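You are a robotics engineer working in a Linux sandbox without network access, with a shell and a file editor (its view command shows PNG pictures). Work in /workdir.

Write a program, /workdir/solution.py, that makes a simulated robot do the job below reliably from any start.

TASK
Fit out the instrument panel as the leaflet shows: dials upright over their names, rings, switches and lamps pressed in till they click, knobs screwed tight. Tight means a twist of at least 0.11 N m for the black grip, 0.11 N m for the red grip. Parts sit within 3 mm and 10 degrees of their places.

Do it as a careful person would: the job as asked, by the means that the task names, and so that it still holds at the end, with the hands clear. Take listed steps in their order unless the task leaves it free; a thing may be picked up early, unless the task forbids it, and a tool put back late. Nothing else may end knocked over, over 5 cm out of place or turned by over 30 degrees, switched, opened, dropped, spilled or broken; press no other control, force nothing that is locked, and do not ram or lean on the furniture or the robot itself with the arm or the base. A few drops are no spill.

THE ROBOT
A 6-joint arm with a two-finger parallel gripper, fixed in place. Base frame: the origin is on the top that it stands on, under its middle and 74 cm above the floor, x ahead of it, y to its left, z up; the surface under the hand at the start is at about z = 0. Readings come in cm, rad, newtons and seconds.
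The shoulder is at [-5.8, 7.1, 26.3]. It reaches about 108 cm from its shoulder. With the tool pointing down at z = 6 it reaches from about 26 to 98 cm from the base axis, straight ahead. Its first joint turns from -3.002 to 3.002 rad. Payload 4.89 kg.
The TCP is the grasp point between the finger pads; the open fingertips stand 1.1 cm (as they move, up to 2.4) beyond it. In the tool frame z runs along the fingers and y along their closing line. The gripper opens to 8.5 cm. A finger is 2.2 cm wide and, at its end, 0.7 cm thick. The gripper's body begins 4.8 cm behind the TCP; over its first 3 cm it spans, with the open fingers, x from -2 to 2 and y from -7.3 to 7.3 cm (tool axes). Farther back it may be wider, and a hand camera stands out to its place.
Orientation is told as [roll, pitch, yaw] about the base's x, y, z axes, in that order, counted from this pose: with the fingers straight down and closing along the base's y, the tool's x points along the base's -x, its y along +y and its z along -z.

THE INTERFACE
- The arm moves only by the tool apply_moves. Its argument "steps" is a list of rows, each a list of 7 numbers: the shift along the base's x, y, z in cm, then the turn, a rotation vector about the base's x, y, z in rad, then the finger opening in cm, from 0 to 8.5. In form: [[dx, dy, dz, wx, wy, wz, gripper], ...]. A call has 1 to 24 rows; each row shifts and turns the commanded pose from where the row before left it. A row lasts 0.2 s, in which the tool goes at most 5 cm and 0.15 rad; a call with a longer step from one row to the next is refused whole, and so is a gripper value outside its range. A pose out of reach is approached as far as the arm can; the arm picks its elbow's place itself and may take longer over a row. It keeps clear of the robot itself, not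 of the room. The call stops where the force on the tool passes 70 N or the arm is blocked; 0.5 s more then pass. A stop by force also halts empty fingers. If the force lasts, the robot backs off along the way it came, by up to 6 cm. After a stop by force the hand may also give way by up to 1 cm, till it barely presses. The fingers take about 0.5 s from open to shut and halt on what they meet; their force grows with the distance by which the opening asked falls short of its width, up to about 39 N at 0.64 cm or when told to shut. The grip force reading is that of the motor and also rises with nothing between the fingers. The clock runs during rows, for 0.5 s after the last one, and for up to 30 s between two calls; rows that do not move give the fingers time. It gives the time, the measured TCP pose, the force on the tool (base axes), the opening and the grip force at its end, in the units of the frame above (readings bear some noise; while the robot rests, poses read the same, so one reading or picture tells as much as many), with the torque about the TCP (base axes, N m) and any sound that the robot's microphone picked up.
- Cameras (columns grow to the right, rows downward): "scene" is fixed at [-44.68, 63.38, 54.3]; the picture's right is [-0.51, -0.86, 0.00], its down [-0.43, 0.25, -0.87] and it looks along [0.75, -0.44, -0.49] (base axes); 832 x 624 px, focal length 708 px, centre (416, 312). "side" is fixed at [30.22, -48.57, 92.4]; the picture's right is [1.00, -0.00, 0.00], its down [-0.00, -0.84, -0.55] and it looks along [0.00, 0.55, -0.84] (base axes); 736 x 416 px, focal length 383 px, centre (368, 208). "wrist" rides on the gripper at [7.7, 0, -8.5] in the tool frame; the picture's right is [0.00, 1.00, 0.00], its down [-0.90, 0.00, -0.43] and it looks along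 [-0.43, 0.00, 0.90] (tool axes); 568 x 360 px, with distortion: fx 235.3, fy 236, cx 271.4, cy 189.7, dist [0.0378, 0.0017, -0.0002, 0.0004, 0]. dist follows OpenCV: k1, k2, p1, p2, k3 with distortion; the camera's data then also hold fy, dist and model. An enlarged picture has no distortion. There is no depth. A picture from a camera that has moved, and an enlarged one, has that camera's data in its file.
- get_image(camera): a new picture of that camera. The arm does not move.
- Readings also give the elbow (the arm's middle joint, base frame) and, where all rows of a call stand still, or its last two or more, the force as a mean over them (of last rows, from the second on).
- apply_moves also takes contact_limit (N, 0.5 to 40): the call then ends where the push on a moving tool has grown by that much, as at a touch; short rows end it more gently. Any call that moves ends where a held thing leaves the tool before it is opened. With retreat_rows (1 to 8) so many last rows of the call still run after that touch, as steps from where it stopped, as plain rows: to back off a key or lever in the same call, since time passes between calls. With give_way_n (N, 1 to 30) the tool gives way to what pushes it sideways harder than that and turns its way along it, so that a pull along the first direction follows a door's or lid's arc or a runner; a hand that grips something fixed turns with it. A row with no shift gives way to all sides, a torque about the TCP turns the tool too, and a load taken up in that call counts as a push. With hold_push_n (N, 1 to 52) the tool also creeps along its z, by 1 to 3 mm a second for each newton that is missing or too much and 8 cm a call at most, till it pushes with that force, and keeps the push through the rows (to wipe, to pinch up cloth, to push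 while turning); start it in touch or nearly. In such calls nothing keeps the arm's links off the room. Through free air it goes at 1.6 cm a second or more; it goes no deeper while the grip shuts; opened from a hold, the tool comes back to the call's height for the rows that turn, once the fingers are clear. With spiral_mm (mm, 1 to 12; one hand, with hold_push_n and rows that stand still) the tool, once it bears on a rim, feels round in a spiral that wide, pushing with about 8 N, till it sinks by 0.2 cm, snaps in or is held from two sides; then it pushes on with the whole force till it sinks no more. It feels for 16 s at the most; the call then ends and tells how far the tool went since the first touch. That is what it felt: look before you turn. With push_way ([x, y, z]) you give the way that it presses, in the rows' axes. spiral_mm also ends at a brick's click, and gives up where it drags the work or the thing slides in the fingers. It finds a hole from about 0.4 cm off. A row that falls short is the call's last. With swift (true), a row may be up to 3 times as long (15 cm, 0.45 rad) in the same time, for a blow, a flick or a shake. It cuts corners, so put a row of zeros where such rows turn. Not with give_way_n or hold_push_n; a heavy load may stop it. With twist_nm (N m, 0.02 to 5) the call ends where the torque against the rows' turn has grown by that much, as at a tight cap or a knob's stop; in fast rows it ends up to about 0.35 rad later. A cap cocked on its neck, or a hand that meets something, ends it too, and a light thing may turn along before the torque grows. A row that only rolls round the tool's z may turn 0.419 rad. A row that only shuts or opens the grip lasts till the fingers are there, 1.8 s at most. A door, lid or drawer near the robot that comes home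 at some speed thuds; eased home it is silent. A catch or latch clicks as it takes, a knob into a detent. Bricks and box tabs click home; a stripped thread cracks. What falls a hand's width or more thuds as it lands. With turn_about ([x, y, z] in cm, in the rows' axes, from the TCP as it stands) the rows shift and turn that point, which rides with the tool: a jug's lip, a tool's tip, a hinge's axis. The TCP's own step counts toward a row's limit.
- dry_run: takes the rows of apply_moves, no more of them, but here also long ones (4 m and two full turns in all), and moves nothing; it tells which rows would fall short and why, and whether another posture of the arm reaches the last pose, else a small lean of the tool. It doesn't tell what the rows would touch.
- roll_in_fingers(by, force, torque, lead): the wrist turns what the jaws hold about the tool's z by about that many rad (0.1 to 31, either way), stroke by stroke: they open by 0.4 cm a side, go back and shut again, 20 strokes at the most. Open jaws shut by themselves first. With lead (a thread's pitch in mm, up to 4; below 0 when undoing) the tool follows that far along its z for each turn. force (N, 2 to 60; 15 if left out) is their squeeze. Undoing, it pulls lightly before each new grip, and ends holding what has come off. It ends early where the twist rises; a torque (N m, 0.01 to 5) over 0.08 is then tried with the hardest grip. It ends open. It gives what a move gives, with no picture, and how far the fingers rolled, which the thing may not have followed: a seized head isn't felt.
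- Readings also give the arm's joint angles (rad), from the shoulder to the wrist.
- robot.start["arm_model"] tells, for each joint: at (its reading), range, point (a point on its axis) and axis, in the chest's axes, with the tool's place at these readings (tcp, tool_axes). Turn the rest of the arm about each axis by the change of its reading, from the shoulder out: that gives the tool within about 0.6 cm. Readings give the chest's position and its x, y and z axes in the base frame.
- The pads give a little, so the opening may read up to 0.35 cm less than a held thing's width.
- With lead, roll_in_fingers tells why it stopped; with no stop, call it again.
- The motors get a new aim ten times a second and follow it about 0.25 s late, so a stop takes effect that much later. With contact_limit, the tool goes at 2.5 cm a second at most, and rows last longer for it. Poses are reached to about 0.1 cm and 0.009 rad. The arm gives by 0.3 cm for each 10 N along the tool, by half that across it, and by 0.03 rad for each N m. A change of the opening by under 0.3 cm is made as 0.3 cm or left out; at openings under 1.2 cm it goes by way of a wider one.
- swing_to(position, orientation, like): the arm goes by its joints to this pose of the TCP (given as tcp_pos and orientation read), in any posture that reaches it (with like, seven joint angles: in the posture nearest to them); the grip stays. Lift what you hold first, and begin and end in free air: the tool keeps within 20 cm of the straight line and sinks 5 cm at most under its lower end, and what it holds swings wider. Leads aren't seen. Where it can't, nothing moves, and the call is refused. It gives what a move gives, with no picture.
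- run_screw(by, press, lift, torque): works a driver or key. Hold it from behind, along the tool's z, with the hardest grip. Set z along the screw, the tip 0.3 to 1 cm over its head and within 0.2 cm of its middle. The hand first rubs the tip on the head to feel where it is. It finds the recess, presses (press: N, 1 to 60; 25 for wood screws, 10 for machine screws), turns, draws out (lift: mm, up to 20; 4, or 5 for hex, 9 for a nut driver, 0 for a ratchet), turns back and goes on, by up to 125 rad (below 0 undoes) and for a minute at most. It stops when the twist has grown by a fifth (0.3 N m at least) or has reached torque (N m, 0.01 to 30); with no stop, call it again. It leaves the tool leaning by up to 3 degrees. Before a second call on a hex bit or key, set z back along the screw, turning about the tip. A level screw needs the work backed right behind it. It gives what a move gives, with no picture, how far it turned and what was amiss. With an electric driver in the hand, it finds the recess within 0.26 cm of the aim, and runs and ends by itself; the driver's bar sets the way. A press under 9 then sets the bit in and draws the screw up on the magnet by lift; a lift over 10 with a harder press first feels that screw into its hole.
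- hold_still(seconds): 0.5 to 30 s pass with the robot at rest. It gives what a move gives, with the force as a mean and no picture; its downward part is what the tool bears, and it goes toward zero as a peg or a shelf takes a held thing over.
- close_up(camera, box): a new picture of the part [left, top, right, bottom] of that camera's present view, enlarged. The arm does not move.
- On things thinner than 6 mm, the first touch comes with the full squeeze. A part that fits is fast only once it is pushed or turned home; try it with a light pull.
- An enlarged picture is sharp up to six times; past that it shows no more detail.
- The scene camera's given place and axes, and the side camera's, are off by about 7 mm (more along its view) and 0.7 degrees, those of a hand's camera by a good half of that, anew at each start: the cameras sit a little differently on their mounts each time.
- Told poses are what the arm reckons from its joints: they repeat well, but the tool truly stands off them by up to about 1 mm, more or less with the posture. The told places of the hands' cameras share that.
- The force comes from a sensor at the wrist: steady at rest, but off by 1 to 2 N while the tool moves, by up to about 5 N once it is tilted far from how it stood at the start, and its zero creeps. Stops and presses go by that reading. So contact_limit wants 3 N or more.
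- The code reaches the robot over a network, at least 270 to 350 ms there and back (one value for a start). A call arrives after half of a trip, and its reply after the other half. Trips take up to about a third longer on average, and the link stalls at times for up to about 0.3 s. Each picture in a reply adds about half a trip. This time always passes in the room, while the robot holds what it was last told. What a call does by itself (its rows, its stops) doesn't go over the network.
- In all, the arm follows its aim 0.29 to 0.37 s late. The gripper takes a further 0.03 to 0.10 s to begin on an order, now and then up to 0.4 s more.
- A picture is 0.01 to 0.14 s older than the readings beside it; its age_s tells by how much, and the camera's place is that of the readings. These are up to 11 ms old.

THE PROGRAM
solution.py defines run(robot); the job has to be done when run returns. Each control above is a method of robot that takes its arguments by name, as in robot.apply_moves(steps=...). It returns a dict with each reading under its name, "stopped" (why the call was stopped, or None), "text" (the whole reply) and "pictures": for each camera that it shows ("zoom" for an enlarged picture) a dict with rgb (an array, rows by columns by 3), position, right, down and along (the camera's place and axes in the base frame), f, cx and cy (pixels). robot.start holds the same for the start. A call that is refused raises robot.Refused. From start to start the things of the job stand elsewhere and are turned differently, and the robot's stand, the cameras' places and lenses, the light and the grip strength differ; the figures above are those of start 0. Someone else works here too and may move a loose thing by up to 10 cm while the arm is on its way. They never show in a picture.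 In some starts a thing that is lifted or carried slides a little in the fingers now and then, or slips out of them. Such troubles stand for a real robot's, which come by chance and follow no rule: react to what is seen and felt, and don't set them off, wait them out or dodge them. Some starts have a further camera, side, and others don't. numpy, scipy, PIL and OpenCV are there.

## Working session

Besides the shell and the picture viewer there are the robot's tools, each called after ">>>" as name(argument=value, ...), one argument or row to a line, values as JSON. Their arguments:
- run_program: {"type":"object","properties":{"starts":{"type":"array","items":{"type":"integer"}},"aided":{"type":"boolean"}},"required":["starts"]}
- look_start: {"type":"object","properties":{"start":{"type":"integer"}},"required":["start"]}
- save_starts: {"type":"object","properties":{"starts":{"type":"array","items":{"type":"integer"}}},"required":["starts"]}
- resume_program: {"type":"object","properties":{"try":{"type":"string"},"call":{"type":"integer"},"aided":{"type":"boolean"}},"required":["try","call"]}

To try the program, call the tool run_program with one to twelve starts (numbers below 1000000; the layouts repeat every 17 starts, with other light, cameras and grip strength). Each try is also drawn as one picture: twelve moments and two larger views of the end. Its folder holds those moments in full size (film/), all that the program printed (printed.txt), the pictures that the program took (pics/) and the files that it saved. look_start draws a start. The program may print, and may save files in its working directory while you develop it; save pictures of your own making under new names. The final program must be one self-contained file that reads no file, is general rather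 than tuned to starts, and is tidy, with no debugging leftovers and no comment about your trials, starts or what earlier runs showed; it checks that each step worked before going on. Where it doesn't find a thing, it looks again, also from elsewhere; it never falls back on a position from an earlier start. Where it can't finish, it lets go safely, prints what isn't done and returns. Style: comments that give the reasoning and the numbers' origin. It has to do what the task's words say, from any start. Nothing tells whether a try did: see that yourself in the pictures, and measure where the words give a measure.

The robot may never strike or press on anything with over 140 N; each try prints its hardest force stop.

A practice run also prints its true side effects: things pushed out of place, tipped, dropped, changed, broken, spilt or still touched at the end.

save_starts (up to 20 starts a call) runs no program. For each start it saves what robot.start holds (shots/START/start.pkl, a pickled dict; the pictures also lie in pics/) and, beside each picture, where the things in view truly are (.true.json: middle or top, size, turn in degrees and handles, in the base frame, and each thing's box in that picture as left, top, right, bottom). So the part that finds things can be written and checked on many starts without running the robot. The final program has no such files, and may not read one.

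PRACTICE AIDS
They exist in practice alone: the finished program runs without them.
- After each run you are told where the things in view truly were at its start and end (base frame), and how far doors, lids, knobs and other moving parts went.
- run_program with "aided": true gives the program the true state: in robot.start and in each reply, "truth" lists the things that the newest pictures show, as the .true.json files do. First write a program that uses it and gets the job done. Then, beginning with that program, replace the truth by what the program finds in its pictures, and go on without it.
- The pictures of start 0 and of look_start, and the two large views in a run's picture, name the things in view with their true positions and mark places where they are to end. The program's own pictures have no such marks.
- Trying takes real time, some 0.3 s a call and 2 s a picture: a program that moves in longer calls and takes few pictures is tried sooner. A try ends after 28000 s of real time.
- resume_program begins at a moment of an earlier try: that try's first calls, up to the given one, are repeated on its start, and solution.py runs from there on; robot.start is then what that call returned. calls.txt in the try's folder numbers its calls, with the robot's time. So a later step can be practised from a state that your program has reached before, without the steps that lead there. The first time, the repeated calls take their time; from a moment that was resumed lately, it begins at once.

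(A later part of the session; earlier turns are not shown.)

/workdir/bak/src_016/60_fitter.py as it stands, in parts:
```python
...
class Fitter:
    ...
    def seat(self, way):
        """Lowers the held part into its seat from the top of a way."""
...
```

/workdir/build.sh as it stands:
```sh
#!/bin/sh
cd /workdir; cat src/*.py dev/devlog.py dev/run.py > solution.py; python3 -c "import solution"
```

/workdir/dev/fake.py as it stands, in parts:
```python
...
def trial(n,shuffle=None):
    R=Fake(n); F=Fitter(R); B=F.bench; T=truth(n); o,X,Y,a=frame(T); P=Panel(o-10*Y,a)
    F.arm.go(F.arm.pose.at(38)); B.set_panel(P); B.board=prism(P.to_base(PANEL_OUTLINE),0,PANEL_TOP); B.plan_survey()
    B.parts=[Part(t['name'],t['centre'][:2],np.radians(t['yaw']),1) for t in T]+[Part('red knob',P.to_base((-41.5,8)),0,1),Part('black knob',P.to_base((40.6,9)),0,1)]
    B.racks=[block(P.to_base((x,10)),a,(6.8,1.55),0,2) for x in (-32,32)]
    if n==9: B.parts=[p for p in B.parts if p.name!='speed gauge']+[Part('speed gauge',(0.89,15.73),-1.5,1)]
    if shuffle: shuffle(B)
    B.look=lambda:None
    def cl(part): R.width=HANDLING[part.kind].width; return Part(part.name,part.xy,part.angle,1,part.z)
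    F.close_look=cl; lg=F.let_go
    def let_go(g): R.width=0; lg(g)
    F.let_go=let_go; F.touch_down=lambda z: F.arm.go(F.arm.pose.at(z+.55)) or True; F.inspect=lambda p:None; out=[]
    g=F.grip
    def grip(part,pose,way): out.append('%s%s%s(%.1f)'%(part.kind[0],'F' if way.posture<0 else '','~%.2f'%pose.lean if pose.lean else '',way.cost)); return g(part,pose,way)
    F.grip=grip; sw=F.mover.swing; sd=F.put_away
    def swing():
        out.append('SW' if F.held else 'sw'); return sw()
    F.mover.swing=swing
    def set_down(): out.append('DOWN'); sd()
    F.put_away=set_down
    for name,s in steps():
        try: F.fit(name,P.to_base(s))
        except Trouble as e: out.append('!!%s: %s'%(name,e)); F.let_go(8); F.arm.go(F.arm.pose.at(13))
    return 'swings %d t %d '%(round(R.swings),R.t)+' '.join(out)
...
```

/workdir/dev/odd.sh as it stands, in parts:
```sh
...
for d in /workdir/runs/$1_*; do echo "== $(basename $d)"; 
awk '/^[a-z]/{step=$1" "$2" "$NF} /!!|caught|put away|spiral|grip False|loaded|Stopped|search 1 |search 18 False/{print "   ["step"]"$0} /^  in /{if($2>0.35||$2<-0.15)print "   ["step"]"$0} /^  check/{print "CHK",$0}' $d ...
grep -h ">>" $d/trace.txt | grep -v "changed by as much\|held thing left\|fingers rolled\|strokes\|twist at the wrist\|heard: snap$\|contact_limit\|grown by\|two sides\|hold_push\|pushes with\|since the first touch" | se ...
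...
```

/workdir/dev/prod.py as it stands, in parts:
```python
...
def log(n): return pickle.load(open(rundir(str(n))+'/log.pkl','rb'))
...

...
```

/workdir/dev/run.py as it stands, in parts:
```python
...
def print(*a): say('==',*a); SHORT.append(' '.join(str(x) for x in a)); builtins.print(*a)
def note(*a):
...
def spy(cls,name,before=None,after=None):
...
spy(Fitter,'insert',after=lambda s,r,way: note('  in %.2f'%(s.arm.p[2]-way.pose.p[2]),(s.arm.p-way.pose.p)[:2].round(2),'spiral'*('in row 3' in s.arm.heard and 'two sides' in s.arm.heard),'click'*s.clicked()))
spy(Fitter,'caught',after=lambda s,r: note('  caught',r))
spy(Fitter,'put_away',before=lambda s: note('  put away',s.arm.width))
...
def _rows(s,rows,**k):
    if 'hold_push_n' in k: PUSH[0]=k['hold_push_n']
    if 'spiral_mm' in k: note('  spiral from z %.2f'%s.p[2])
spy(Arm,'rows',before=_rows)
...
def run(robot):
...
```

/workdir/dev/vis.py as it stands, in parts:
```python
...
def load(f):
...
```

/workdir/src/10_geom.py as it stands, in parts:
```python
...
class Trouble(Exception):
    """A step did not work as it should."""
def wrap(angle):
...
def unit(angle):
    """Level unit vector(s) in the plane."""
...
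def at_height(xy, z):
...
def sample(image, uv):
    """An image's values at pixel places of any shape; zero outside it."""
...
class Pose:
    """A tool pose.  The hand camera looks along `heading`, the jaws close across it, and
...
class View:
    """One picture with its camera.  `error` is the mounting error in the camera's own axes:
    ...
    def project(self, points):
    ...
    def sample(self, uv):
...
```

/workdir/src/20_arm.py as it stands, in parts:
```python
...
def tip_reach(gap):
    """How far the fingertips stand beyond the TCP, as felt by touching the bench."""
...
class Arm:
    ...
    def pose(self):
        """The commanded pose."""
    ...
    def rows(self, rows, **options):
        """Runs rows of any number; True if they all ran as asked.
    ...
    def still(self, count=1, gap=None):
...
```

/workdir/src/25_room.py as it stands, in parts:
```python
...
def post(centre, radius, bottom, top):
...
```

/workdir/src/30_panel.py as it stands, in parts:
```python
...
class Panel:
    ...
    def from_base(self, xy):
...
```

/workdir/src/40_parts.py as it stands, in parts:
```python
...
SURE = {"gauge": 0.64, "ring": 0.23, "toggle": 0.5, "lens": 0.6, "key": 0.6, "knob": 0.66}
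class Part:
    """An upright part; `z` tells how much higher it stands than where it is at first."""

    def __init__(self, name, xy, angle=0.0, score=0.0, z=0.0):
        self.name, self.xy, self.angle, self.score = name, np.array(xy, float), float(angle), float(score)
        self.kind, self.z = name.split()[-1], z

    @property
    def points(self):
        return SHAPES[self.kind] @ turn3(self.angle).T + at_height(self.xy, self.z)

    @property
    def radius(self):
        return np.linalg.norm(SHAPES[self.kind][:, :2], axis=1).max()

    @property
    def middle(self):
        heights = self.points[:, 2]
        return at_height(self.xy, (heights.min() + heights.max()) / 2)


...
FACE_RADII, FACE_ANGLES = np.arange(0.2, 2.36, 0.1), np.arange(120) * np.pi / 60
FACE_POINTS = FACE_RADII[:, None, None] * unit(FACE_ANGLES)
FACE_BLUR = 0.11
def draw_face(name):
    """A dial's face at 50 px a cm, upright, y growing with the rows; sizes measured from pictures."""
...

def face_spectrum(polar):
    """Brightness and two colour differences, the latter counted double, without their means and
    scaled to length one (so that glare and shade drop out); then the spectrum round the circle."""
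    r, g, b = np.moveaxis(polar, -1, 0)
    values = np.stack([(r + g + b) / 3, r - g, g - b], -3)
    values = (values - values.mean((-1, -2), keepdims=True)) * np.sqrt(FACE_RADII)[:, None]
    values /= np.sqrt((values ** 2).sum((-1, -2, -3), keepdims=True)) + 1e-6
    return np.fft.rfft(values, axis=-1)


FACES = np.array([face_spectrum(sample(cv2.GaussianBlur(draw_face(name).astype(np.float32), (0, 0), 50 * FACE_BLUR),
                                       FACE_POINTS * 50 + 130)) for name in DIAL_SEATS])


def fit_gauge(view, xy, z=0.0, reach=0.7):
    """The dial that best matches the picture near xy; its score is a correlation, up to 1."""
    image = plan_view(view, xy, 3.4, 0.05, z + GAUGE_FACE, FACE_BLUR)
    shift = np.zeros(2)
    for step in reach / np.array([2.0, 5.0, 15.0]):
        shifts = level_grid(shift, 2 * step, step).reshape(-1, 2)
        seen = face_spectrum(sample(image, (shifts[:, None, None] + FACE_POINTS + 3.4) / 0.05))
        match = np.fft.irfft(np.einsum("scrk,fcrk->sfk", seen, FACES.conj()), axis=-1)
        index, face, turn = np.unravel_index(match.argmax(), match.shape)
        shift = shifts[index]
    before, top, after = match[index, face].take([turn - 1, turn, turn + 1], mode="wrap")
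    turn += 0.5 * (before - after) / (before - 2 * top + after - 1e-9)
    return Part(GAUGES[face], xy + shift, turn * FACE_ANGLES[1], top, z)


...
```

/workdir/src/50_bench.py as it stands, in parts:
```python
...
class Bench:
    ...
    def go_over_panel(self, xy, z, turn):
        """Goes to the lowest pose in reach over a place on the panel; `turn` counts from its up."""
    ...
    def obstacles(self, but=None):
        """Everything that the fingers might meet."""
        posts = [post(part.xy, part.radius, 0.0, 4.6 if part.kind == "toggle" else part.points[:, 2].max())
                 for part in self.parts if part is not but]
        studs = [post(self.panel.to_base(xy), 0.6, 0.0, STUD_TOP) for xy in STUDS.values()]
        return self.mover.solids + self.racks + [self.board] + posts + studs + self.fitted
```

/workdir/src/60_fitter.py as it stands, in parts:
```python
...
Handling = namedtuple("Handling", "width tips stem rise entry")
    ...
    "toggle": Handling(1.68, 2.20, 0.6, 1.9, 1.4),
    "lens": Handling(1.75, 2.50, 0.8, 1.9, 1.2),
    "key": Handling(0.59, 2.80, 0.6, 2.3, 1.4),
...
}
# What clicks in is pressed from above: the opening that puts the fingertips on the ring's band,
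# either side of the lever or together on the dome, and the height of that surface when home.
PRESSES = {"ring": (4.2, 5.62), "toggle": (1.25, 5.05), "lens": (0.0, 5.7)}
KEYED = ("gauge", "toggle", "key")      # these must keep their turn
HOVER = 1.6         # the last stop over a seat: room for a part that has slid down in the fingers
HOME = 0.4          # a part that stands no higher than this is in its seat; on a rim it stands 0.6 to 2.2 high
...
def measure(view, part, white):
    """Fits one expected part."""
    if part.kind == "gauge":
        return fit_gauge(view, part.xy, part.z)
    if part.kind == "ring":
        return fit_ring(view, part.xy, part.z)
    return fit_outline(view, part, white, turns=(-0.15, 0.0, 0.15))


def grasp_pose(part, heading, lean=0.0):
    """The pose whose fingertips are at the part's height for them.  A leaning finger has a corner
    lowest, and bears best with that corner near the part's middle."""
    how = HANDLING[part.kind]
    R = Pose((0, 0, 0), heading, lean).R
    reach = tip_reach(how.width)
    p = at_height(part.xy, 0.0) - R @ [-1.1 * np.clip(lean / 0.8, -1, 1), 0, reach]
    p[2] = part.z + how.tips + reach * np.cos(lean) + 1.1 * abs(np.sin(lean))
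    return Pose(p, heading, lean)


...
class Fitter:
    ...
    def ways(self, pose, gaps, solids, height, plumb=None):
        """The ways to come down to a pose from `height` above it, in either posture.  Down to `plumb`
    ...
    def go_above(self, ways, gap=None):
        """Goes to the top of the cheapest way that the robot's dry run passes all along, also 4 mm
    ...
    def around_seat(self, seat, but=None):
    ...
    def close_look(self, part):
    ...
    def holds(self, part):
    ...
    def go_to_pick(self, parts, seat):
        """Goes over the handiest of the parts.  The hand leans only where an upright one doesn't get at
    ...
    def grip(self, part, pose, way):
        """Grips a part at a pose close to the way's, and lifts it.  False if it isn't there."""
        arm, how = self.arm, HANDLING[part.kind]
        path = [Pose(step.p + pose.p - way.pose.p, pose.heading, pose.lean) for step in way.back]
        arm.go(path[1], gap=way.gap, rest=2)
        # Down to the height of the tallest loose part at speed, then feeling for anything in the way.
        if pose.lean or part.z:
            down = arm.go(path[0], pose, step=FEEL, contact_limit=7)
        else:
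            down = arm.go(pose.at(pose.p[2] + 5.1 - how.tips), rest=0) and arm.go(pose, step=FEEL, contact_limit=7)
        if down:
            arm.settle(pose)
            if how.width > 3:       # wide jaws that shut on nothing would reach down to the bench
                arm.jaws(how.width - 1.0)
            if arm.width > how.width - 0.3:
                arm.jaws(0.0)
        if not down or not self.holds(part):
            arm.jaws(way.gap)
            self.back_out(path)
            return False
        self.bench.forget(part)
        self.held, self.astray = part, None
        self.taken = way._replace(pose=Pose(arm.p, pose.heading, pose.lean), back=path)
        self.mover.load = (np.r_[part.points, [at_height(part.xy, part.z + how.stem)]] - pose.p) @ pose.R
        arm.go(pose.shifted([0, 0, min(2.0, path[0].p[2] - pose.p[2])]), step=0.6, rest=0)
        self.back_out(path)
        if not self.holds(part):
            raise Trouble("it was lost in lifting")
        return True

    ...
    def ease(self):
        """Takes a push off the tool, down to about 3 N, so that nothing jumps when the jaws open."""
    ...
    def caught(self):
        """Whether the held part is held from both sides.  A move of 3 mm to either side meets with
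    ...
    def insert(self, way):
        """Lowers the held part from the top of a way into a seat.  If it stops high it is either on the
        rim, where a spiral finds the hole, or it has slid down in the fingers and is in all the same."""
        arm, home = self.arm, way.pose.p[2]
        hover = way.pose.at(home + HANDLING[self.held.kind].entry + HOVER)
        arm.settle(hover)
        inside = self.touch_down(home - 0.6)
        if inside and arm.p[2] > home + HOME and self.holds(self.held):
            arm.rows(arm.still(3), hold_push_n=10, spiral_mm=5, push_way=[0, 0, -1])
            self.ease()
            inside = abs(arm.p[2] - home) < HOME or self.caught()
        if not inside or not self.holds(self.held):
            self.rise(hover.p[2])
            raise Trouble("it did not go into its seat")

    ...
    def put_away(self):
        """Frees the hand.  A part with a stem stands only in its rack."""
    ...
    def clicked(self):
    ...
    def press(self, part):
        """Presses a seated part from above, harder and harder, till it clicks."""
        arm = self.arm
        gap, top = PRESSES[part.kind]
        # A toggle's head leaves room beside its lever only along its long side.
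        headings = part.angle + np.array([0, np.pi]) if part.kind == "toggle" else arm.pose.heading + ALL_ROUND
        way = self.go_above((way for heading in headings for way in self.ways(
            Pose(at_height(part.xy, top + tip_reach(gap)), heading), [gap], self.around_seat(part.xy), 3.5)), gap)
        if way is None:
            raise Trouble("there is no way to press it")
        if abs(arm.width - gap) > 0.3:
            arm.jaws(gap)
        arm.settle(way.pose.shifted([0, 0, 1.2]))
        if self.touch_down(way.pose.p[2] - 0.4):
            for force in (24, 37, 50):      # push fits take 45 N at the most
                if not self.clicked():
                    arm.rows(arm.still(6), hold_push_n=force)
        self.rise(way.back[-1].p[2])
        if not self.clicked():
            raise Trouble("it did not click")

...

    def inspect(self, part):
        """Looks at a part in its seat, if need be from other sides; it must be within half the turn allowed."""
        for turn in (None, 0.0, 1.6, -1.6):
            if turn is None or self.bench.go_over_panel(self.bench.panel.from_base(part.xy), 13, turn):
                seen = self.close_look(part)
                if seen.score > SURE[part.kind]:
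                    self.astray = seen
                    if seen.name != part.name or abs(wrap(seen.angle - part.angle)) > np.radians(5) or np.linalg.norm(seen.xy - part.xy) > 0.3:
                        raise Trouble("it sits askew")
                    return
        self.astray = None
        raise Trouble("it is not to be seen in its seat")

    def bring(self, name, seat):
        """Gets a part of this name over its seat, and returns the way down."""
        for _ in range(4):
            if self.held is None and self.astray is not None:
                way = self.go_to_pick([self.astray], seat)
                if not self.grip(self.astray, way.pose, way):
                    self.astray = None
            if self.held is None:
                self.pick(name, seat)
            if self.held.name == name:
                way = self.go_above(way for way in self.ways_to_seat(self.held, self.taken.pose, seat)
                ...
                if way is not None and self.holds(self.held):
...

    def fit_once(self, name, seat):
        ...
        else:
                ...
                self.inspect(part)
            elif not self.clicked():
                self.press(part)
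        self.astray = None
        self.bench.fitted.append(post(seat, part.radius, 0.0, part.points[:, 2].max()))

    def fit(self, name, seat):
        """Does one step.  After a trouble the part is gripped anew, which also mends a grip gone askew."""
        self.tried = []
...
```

```bash
cd /workdir; python3 - <<'E'
def sub(f,a,b):
    s=open(f).read(); assert s.count(a)==1,(f,a,s.count(a)); open(f,'w').write(s.replace(a,b))
f='src/40_parts.py'
sub(f,'''    @property
    def middle(self):''','''    @property
    def solid(self):
        """The room that it takes up; a toggle's lever stands 1.7 cm over its head."""
        return post(self.xy, self.radius, 0.0, self.points[:, 2].max() + 1.7 * (self.kind == "toggle"))

    @property
    def middle(self):''')
f='src/50_bench.py'
sub(f,'''        posts = [post(part.xy, part.radius, 0.0, 4.6 if part.kind == "toggle" else part.points[:, 2].max())
                 for part in self.parts if part is not but]
''','''        parts = [part.solid for part in self.parts + self.fitted if part is not but]
''')
sub(f,"+ posts + studs + self.fitted","+ parts + studs")
f='src/60_fitter.py'
sub(f,'"lens": Handling(1.75, 2.50,','"lens": Handling(1.70, 2.65,')
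sub(f,'''# What clicks in is pressed from above: the opening that puts the fingertips on the ring's band,
# either side of the lever or together on the dome, and the height of that surface when home.
PRESSES = {"ring": (4.2, 5.62), "toggle": (1.25, 5.05), "lens": (0.0, 5.7)}
''','''# What clicks in is pressed from above with the fingertips: on the ring's band, or either side of the
# lever.  A dome takes one fingertip alone, since two that share its top chatter on it.  These are
# the opening, how far the hand stands aside, and the height of the pressed surface when home.
PRESSES = {"ring": (4.2, 0.0, 5.62), "toggle": (1.25, 0.0, 5.05), "lens": (1.3, 1.0, 5.75)}
''')
sub(f,'''        gap, top = PRESSES[part.kind]
''','''        gap, aside, top = PRESSES[part.kind]
''')
sub(f,'''        way = self.go_above((way for heading in headings for way in self.ways(
            Pose(at_height(part.xy, top + tip_reach(gap)), heading), [gap], self.around_seat(part.xy), 3.5)), gap)
''','''        poses = [Pose(at_height(part.xy + side * aside * unit(heading + np.pi / 2), top + tip_reach(gap)), heading)
                 for heading in headings for side in ((1, -1) if aside else (0,))]
        # The arm gives outwards under load, which a single finger bears best if it is the inner one.
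        way = self.go_above((way._replace(cost=way.cost - 0.4 * self.kin.radius(pose.p)) for pose in poses
                             for way in self.ways(pose, [gap], self.around_seat(part.xy), 3.5)), gap)
''')
sub(f,'''        """Lowers the held part from the top of a way into a seat.  If it stops high it is either on the
        rim, where a spiral finds the hole, or it has slid down in the fingers and is in all the same."""''',
'''        """Lowers the held part from the top of a way into a seat.  If it stops high, a push takes it over
        a chamfer; else it is on the rim, where a spiral finds the hole, or it has slid down in the
        fingers and is in all the same."""''')
sub(f,'''        if inside and arm.p[2] > home + HOME and self.holds(self.held):
            arm.rows(arm.still(3), hold_push_n=10, spiral_mm=5, push_way=[0, 0, -1])
            self.ease()
            inside = abs(arm.p[2] - home) < HOME or self.caught()
''','''        for search in ({}, {"spiral_mm": 5}):
            if inside and arm.p[2] > home + HOME and self.holds(self.held):
                arm.rows(arm.still(5), hold_push_n=10, push_way=[0, 0, -1], **search)
        self.ease()
        if inside and abs(arm.p[2] - home) > HOME + 0.1:
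            inside = self.caught()
''')
sub(f,'''            self.astray = part
            self.ease()
''','''            self.astray = part
''')
sub(f,'''            elif not self.clicked():
                self.press(part)
        self.astray = None
        self.bench.fitted.append(post(seat, part.radius, 0.0, part.points[:, 2].max()))
''','''            elif not self.clicked():
                if part.kind == "ring":
                    self.check_dial(part)
                self.press(part)
        self.astray = None
        self.bench.fitted.append(part)
''')
s=open(f).read()
i=s.index("    def inspect("); j=s.index("    def bring(")
s=s[:i]+'''    def seen_in_seat(self, part):
        """Looks at a part in its seat, if need be from other sides."""
        for turn in (None, 0.0, 1.6, -1.6):
            if turn is None or self.bench.go_over_panel(self.bench.panel.from_base(part.xy), 13, turn):
                seen = self.close_look(part)
                if seen.score > SURE[part.kind]:
                    return seen
        return None

    def inspect(self, part):
        """A part that has been let go must be within half the turn allowed."""
        self.astray = self.seen_in_seat(part)
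        if self.astray is None:
            raise Trouble("it is not to be seen in its seat")
        if askew(self.astray, part, 5):
            raise Trouble("it sits askew")

    def check_dial(self, ring):
        """A ring that rubs on its way down may turn the dial.  Then it comes off again, and the dial is set right."""
        dial = min(self.bench.fitted, key=lambda part: np.linalg.norm(part.xy - ring.xy))
        seen = self.seen_in_seat(dial)
        if seen is not None and askew(seen, dial, 7):
            self.bench.fitted.remove(dial)
            self.retake(ring.xy)
            if self.held is not None:
                self.put_away()
            self.astray = seen
            self.fit(dial.name, dial.xy)
            raise Trouble("it turned its dial")

    def retake(self, seat):
        """Grips the part that was let go in its seat, if it is still there."""
        way = self.go_to_pick([self.astray], seat)
        if not self.grip(self.astray, way.pose, way):
            self.astray = None

'''+s[j:]
s=s.replace('''                way = self.go_to_pick([self.astray], seat)
                if not self.grip(self.astray, way.pose, way):
                    self.astray = None
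            if self.held is None:
                self.pick''','''                self.retake(seat)
            if self.held is None:
                self.pick''')
s=s.replace('''def grasp_pose(''','''def askew(seen, part, degrees):
    return (seen.name != part.name or abs(wrap(seen.angle - part.angle)) > np.radians(degrees)
            or np.linalg.norm(seen.xy - part.xy) > 0.3)


def grasp_pose(''')
open(f,'w').write(s)
E
./build.sh; cat > dev/t21.py <<'E'
# does fit_gauge work under a ring?
from prod import *
import glob
for d in sorted(glob.glob('/workdir/runs/019_*')):
    L=pickle.load(open(d+'/log.pkl','rb')); l=L[-1]; v=View(l['pic'],l['err']); out=[]
    for t in l['truth']:
        if 'gauge' in t['name']:
            g=fit_gauge(v,np.array(t['centre'][:2]),1.8); out.append('%s%.2f/%.0f'%('' if g.name==t['name'] else '?',g.score,np.degrees(wrap(g.angle-np.radians(t['yaw'])))))
    print(d[-4:],*out)
E
cd dev; python3 t21.py
```

```text
4004 0.74/1 0.68/0 0.82/0 0.65/0 0.75/1
4005 0.77/-0 0.70/-1 0.82/2 0.64/-0 0.74/-0
4006 0.78/-0 0.66/-0 0.81/-0 0.67/-0 0.80/-0
4007 0.73/-0 0.70/-0 0.82/-0 0.65/0 0.77/-0
4008 0.73/-0 0.67/-1 0.85/1 0.61/-179 0.73/-0
4009 0.77/1 0.70/-1 0.76/1 0.63/-0 0.72/-0
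4010 0.74/0 0.71/-1 0.80/-0 0.64/-1 0.78/-0
4011 0.75/-0 0.72/-0 0.80/-0 0.65/-0 0.80/0
4012 0.73/0 0.71/-1 0.81/-1 0.62/-0 0.75/-0
4013 0.45/-77 ?0.32/-96 0.87/-0 0.65/1 ?0.00/90
4014 0.74/0 0.68/-1 0.82/-0 0.65/0 0.74/-0
4015 0.75/0 0.66/-0 0.81/-1 0.67/0 0.79/-0
```

```bash
cd /workdir; python3 - <<'E'
def sub(f,a,b):
    s=open(f).read(); assert s.count(a)==1,(f,a,s.count(a)); open(f,'w').write(s.replace(a,b))
f='src/40_parts.py'
sub(f,"def face_spectrum(polar):","def face_spectrum(polar, rim):")
sub(f,'''scaled to length one (so that glare and shade drop out); then the spectrum round the circle."""
    r, g, b = np.moveaxis(polar, -1, 0)
''','''scaled to length one (so that glare and shade drop out); then the spectrum round the circle,
    for the radii within `rim`."""
    within = FACE_RADII < rim
    r, g, b = np.moveaxis(polar[..., within, :, :], -1, 0)
''')
sub(f,"np.sqrt(FACE_RADII)[:, None]","np.sqrt(FACE_RADII[within])[:, None]")
sub(f,'''FACES = np.array([face_spectrum(sample(cv2.GaussianBlur(draw_face(name).astype(np.float32), (0, 0), 50 * FACE_BLUR),
                                       FACE_POINTS * 50 + 130)) for name in DIAL_SEATS])''',
'''FACES = np.array([sample(cv2.GaussianBlur(draw_face(name).astype(np.float32), (0, 0), 50 * FACE_BLUR), FACE_POINTS * 50 + 130)
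                  for name in DIAL_SEATS])''')
sub(f,'''    shift = np.zeros(2)
    for step in reach / np.array([2.0, 5.0, 15.0]):''','''    rim = 1.95 if z else 2.4        # in its seat, a ring may cover the dial's edge
    faces, shift = face_spectrum(FACES, rim), np.zeros(2)
    for step in reach / np.array([2.0, 5.0, 15.0]):''')
sub(f,"+ 3.4) / 0.05))\n        match = np.fft.irfft(np.einsum(\"scrk,fcrk->sfk\", seen, FACES.conj())","+ 3.4) / 0.05), rim)\n        match = np.fft.irfft(np.einsum(\"scrk,fcrk->sfk\", seen, faces.conj())")
E
./build.sh; cd dev; python3 t21.py; cat > t22.py <<'E'
from prod import *
import glob
for d in sorted(glob.glob('/workdir/runs/019_*'))[:8]:
    L=pickle.load(open(d+'/log.pkl','rb')); out=[]
    for l in L:
        if l['tag']!='close_look': continue
        v=View(l['pic'],l['err'])
        for t in l['truth']:
            if 'gauge' in t['name'] and t['centre'][2]>3 and np.linalg.norm(v.project(np.array(t['centre']))-v.size/2)<70:
                g=fit_gauge(v,np.array(t['centre'][:2]),1.8); out.append('%s%.2f/%.0f/%.2f'%('' if g.name==t['name'] else '?',g.score,np.degrees(wrap(g.angle-np.radians(t['yaw']))),np.linalg.norm(g.xy-t['centre'][:2])))
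    print(d[-4:],*out)
E
python3 t22.py
```

```text
4004 0.96/-1 0.95/0 0.93/1 0.81/0 0.96/0
4005 0.96/-1 0.94/-0 0.93/2 0.80/-1 0.96/-0
4006 0.96/-1 0.94/0 0.93/0 0.82/-0 0.97/-0
4007 0.96/-1 0.95/0 0.93/-1 0.79/0 0.96/-0
4008 0.96/-1 0.94/-1 0.97/1 0.71/0 0.95/-0
4009 0.97/-0 0.95/-0 0.88/-2 0.77/-0 0.97/-0
4010 0.96/-0 0.95/-0 0.92/2 0.81/-1 0.96/-0
4011 0.96/-1 0.94/-0 0.91/2 0.82/-0 0.96/0
4012 0.96/-1 0.94/-0 0.93/1 0.83/-0 0.96/-0
4013 0.57/-57 ?0.40/-97 0.97/0 0.74/0 ?0.00/90
4014 0.96/-0 0.95/-0 0.93/-1 0.81/0 0.96/-0
4015 0.96/-0 0.94/-0 0.94/-1 0.82/0 0.96/0
4004 0.98/-0/0.09 0.99/1/0.14 0.98/0/0.09 0.85/0/0.10 0.98/0/0.15
4005 0.98/-0/0.15 0.98/-0/0.13 0.99/-0/0.15 0.29/-100/0.82 0.94/-0/0.14 0.98/-0/0.05
4006 0.99/-1/0.05 0.97/-0/0.10 0.98/0/0.05 0.89/0/0.07 0.98/-0/0.05
4007 0.98/-0/0.05 0.42/51/0.05 0.98/0/0.05 0.99/-0/0.10 0.87/-1/0.07 0.98/-1/0.00
4008 0.98/-1/0.05 0.97/0/0.05 0.99/-0/0.13 0.85/-0/0.05 0.97/-0/0.07
4009 0.98/0/0.07 0.98/-0/0.07 0.99/-0/0.05 0.77/-0/0.09 0.99/-0/0.00
4010 0.98/0/0.07 0.98/-0/0.07 0.98/0/0.00 0.76/-1/0.10 0.97/-0/0.05
4011 0.98/-0/0.05 0.97/0/0.10 0.98/0/0.05 0.67/-0/0.05 0.97/0/0.09
```

```bash
cd /workdir; python3 - <<'E'
def sub(f,a,b):
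    s=open(f).read(); assert s.count(a)==1,(f,a,s.count(a)); open(f,'w').write(s.replace(a,b))
f='src/40_parts.py'
sub(f,"    rim = 1.95 if z else 2.4        # in its seat, a ring may cover the dial's edge\n","")
sub(f,"def fit_gauge(view, xy, z=0.0, reach=0.7):","def fit_gauge(view, xy, z=0.0, rim=2.4, reach=0.7):")
f='src/60_fitter.py'
sub(f,'''    if part.kind == "gauge":
        return fit_gauge(view, part.xy, part.z)
''','''    if part.kind == "gauge":        # in its seat, a ring may cover the dial's edge
        return max((fit_gauge(view, part.xy, part.z, rim) for rim in ((2.4, 1.95) if part.z else (2.4,))), key=lambda fit: fit.score)
''')
sub('dev/run.py',"spy(Fitter,'caught'","spy(Fitter,'check_dial')\nspy(Fitter,'caught'")
sub('dev/run.py',"    if 'spiral_mm' in k: note('  spiral from z %.2f'%s.p[2])","    if 'push_way' in k: note('  %s from z %.2f'%('spiral' if 'spiral_mm' in k else 'shove',s.p[2]))")
E
sed -i 's/caught|put away|spiral/caught|put away|shove|spiral/' dev/odd.sh; sed -i 's/F.inspect=lambda p:None;/F.inspect=F.check_dial=lambda p:None;/' dev/fake.py; ./build.sh; cd dev;  timeout 560 python3 fake.py 0,1,3,9,14,10 | cut -c1-260
```

```text
0 9s swings 5 t 617 g(0.2) sw gF(0.5) sw g(0.6) g(0.1) g(0.1) r(0.1) r(0.1) r(0.1) r(0.1) sw rF(0.5) sw t~0.20(4.1) t~0.20(4.3) t~0.20(3.5) l(0.1) l(0.1) k(4.6) DOWN sw kF(0.5) kF(0.1) kF(0.3)
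1 9s swings 5 t 614 g(0.2) sw gF(0.5) gF(0.1) gF(0.1) gF(0.2) rF(0.1) rF(0.1) rF(0.2) rF(0.2) rF~-0.35(3.5) tF~0.20(3.9) sw t~0.20(5.1) t~0.20(3.6) l(0.1) sw lF(0.5) kF(0.1) sw k(4.8) DOWN sw kF(0.5) kF(0.1)
3 10s swings 2 t 563 g(0.2) g(0.1) g(0.1) g~-0.20(2.9) g(0.1) r(0.1) r(0.1) r(0.1) r~0.20(2.8) sw rF(0.5) sw t(1.6) t(2.1) t~-0.35(4.2) l(0.1) l(0.1) k(0.1) k~0.35(7.8) DOWN k(0.1) k(0.1)
9 10s swings 3 t 588 g(0.2) g~0.50(4.1) sw gF(0.6) gF(0.1) gF(0.1) rF(0.1) rF(0.1) rF(0.1) rF(0.1) rF(0.1) sw t~0.20(4.1) t~0.20(4.3) t~0.20(3.5) l(0.1) l(0.1) k(4.6) DOWN sw kF(0.5) kF(0.1) kF(0.3)
14 11s swings 2 t 524 g(0.1) g(0.1) g(0.1) g(0.1) g(0.1) r(0.1) r(0.2) r~0.35(3.3) r~0.50(4.1) sw rF~-0.50(4.6) sw t(1.6) t(2.0) t(1.0) l(0.1) l(0.1) k(0.1) k(0.1) k(0.2)
10 13s swings 2 t 573 g(0.1) g(0.0) g(0.1) g~-0.20(2.9) g(0.1) r(0.1) r(0.1) r~0.20(2.8) r~0.20(2.8) sw rF(0.5) sw t(1.6) t(2.1) t~-0.35(4.2) l(0.1) l(0.1) k(0.1) k~-0.35(7.9) DOWN k(0.1) k(0.2)
```

```bash
cd /workdir; python3 - <<'E'
def sub(f,a,b):
    s=open(f).read(); assert s.count(a)==1,(f,a,s.count(a)); open(f,'w').write(s.replace(a,b))
f='src/60_fitter.py'
sub(f,"        if inside and abs(arm.p[2] - home) > HOME + 0.1:","        if inside and np.linalg.norm(arm.p - way.pose.p) > HOME:")
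E
./build.sh; python3 -c "
for l in (9,12,15,16,2,13,11,4,5,6,7,8): print(5015+l,end=', ')
print(5015%17)"
```

```text
5024, 5027, 5030, 5031, 5017, 5028, 5026, 5019, 5020, 5021, 5022, 5023, 0
```

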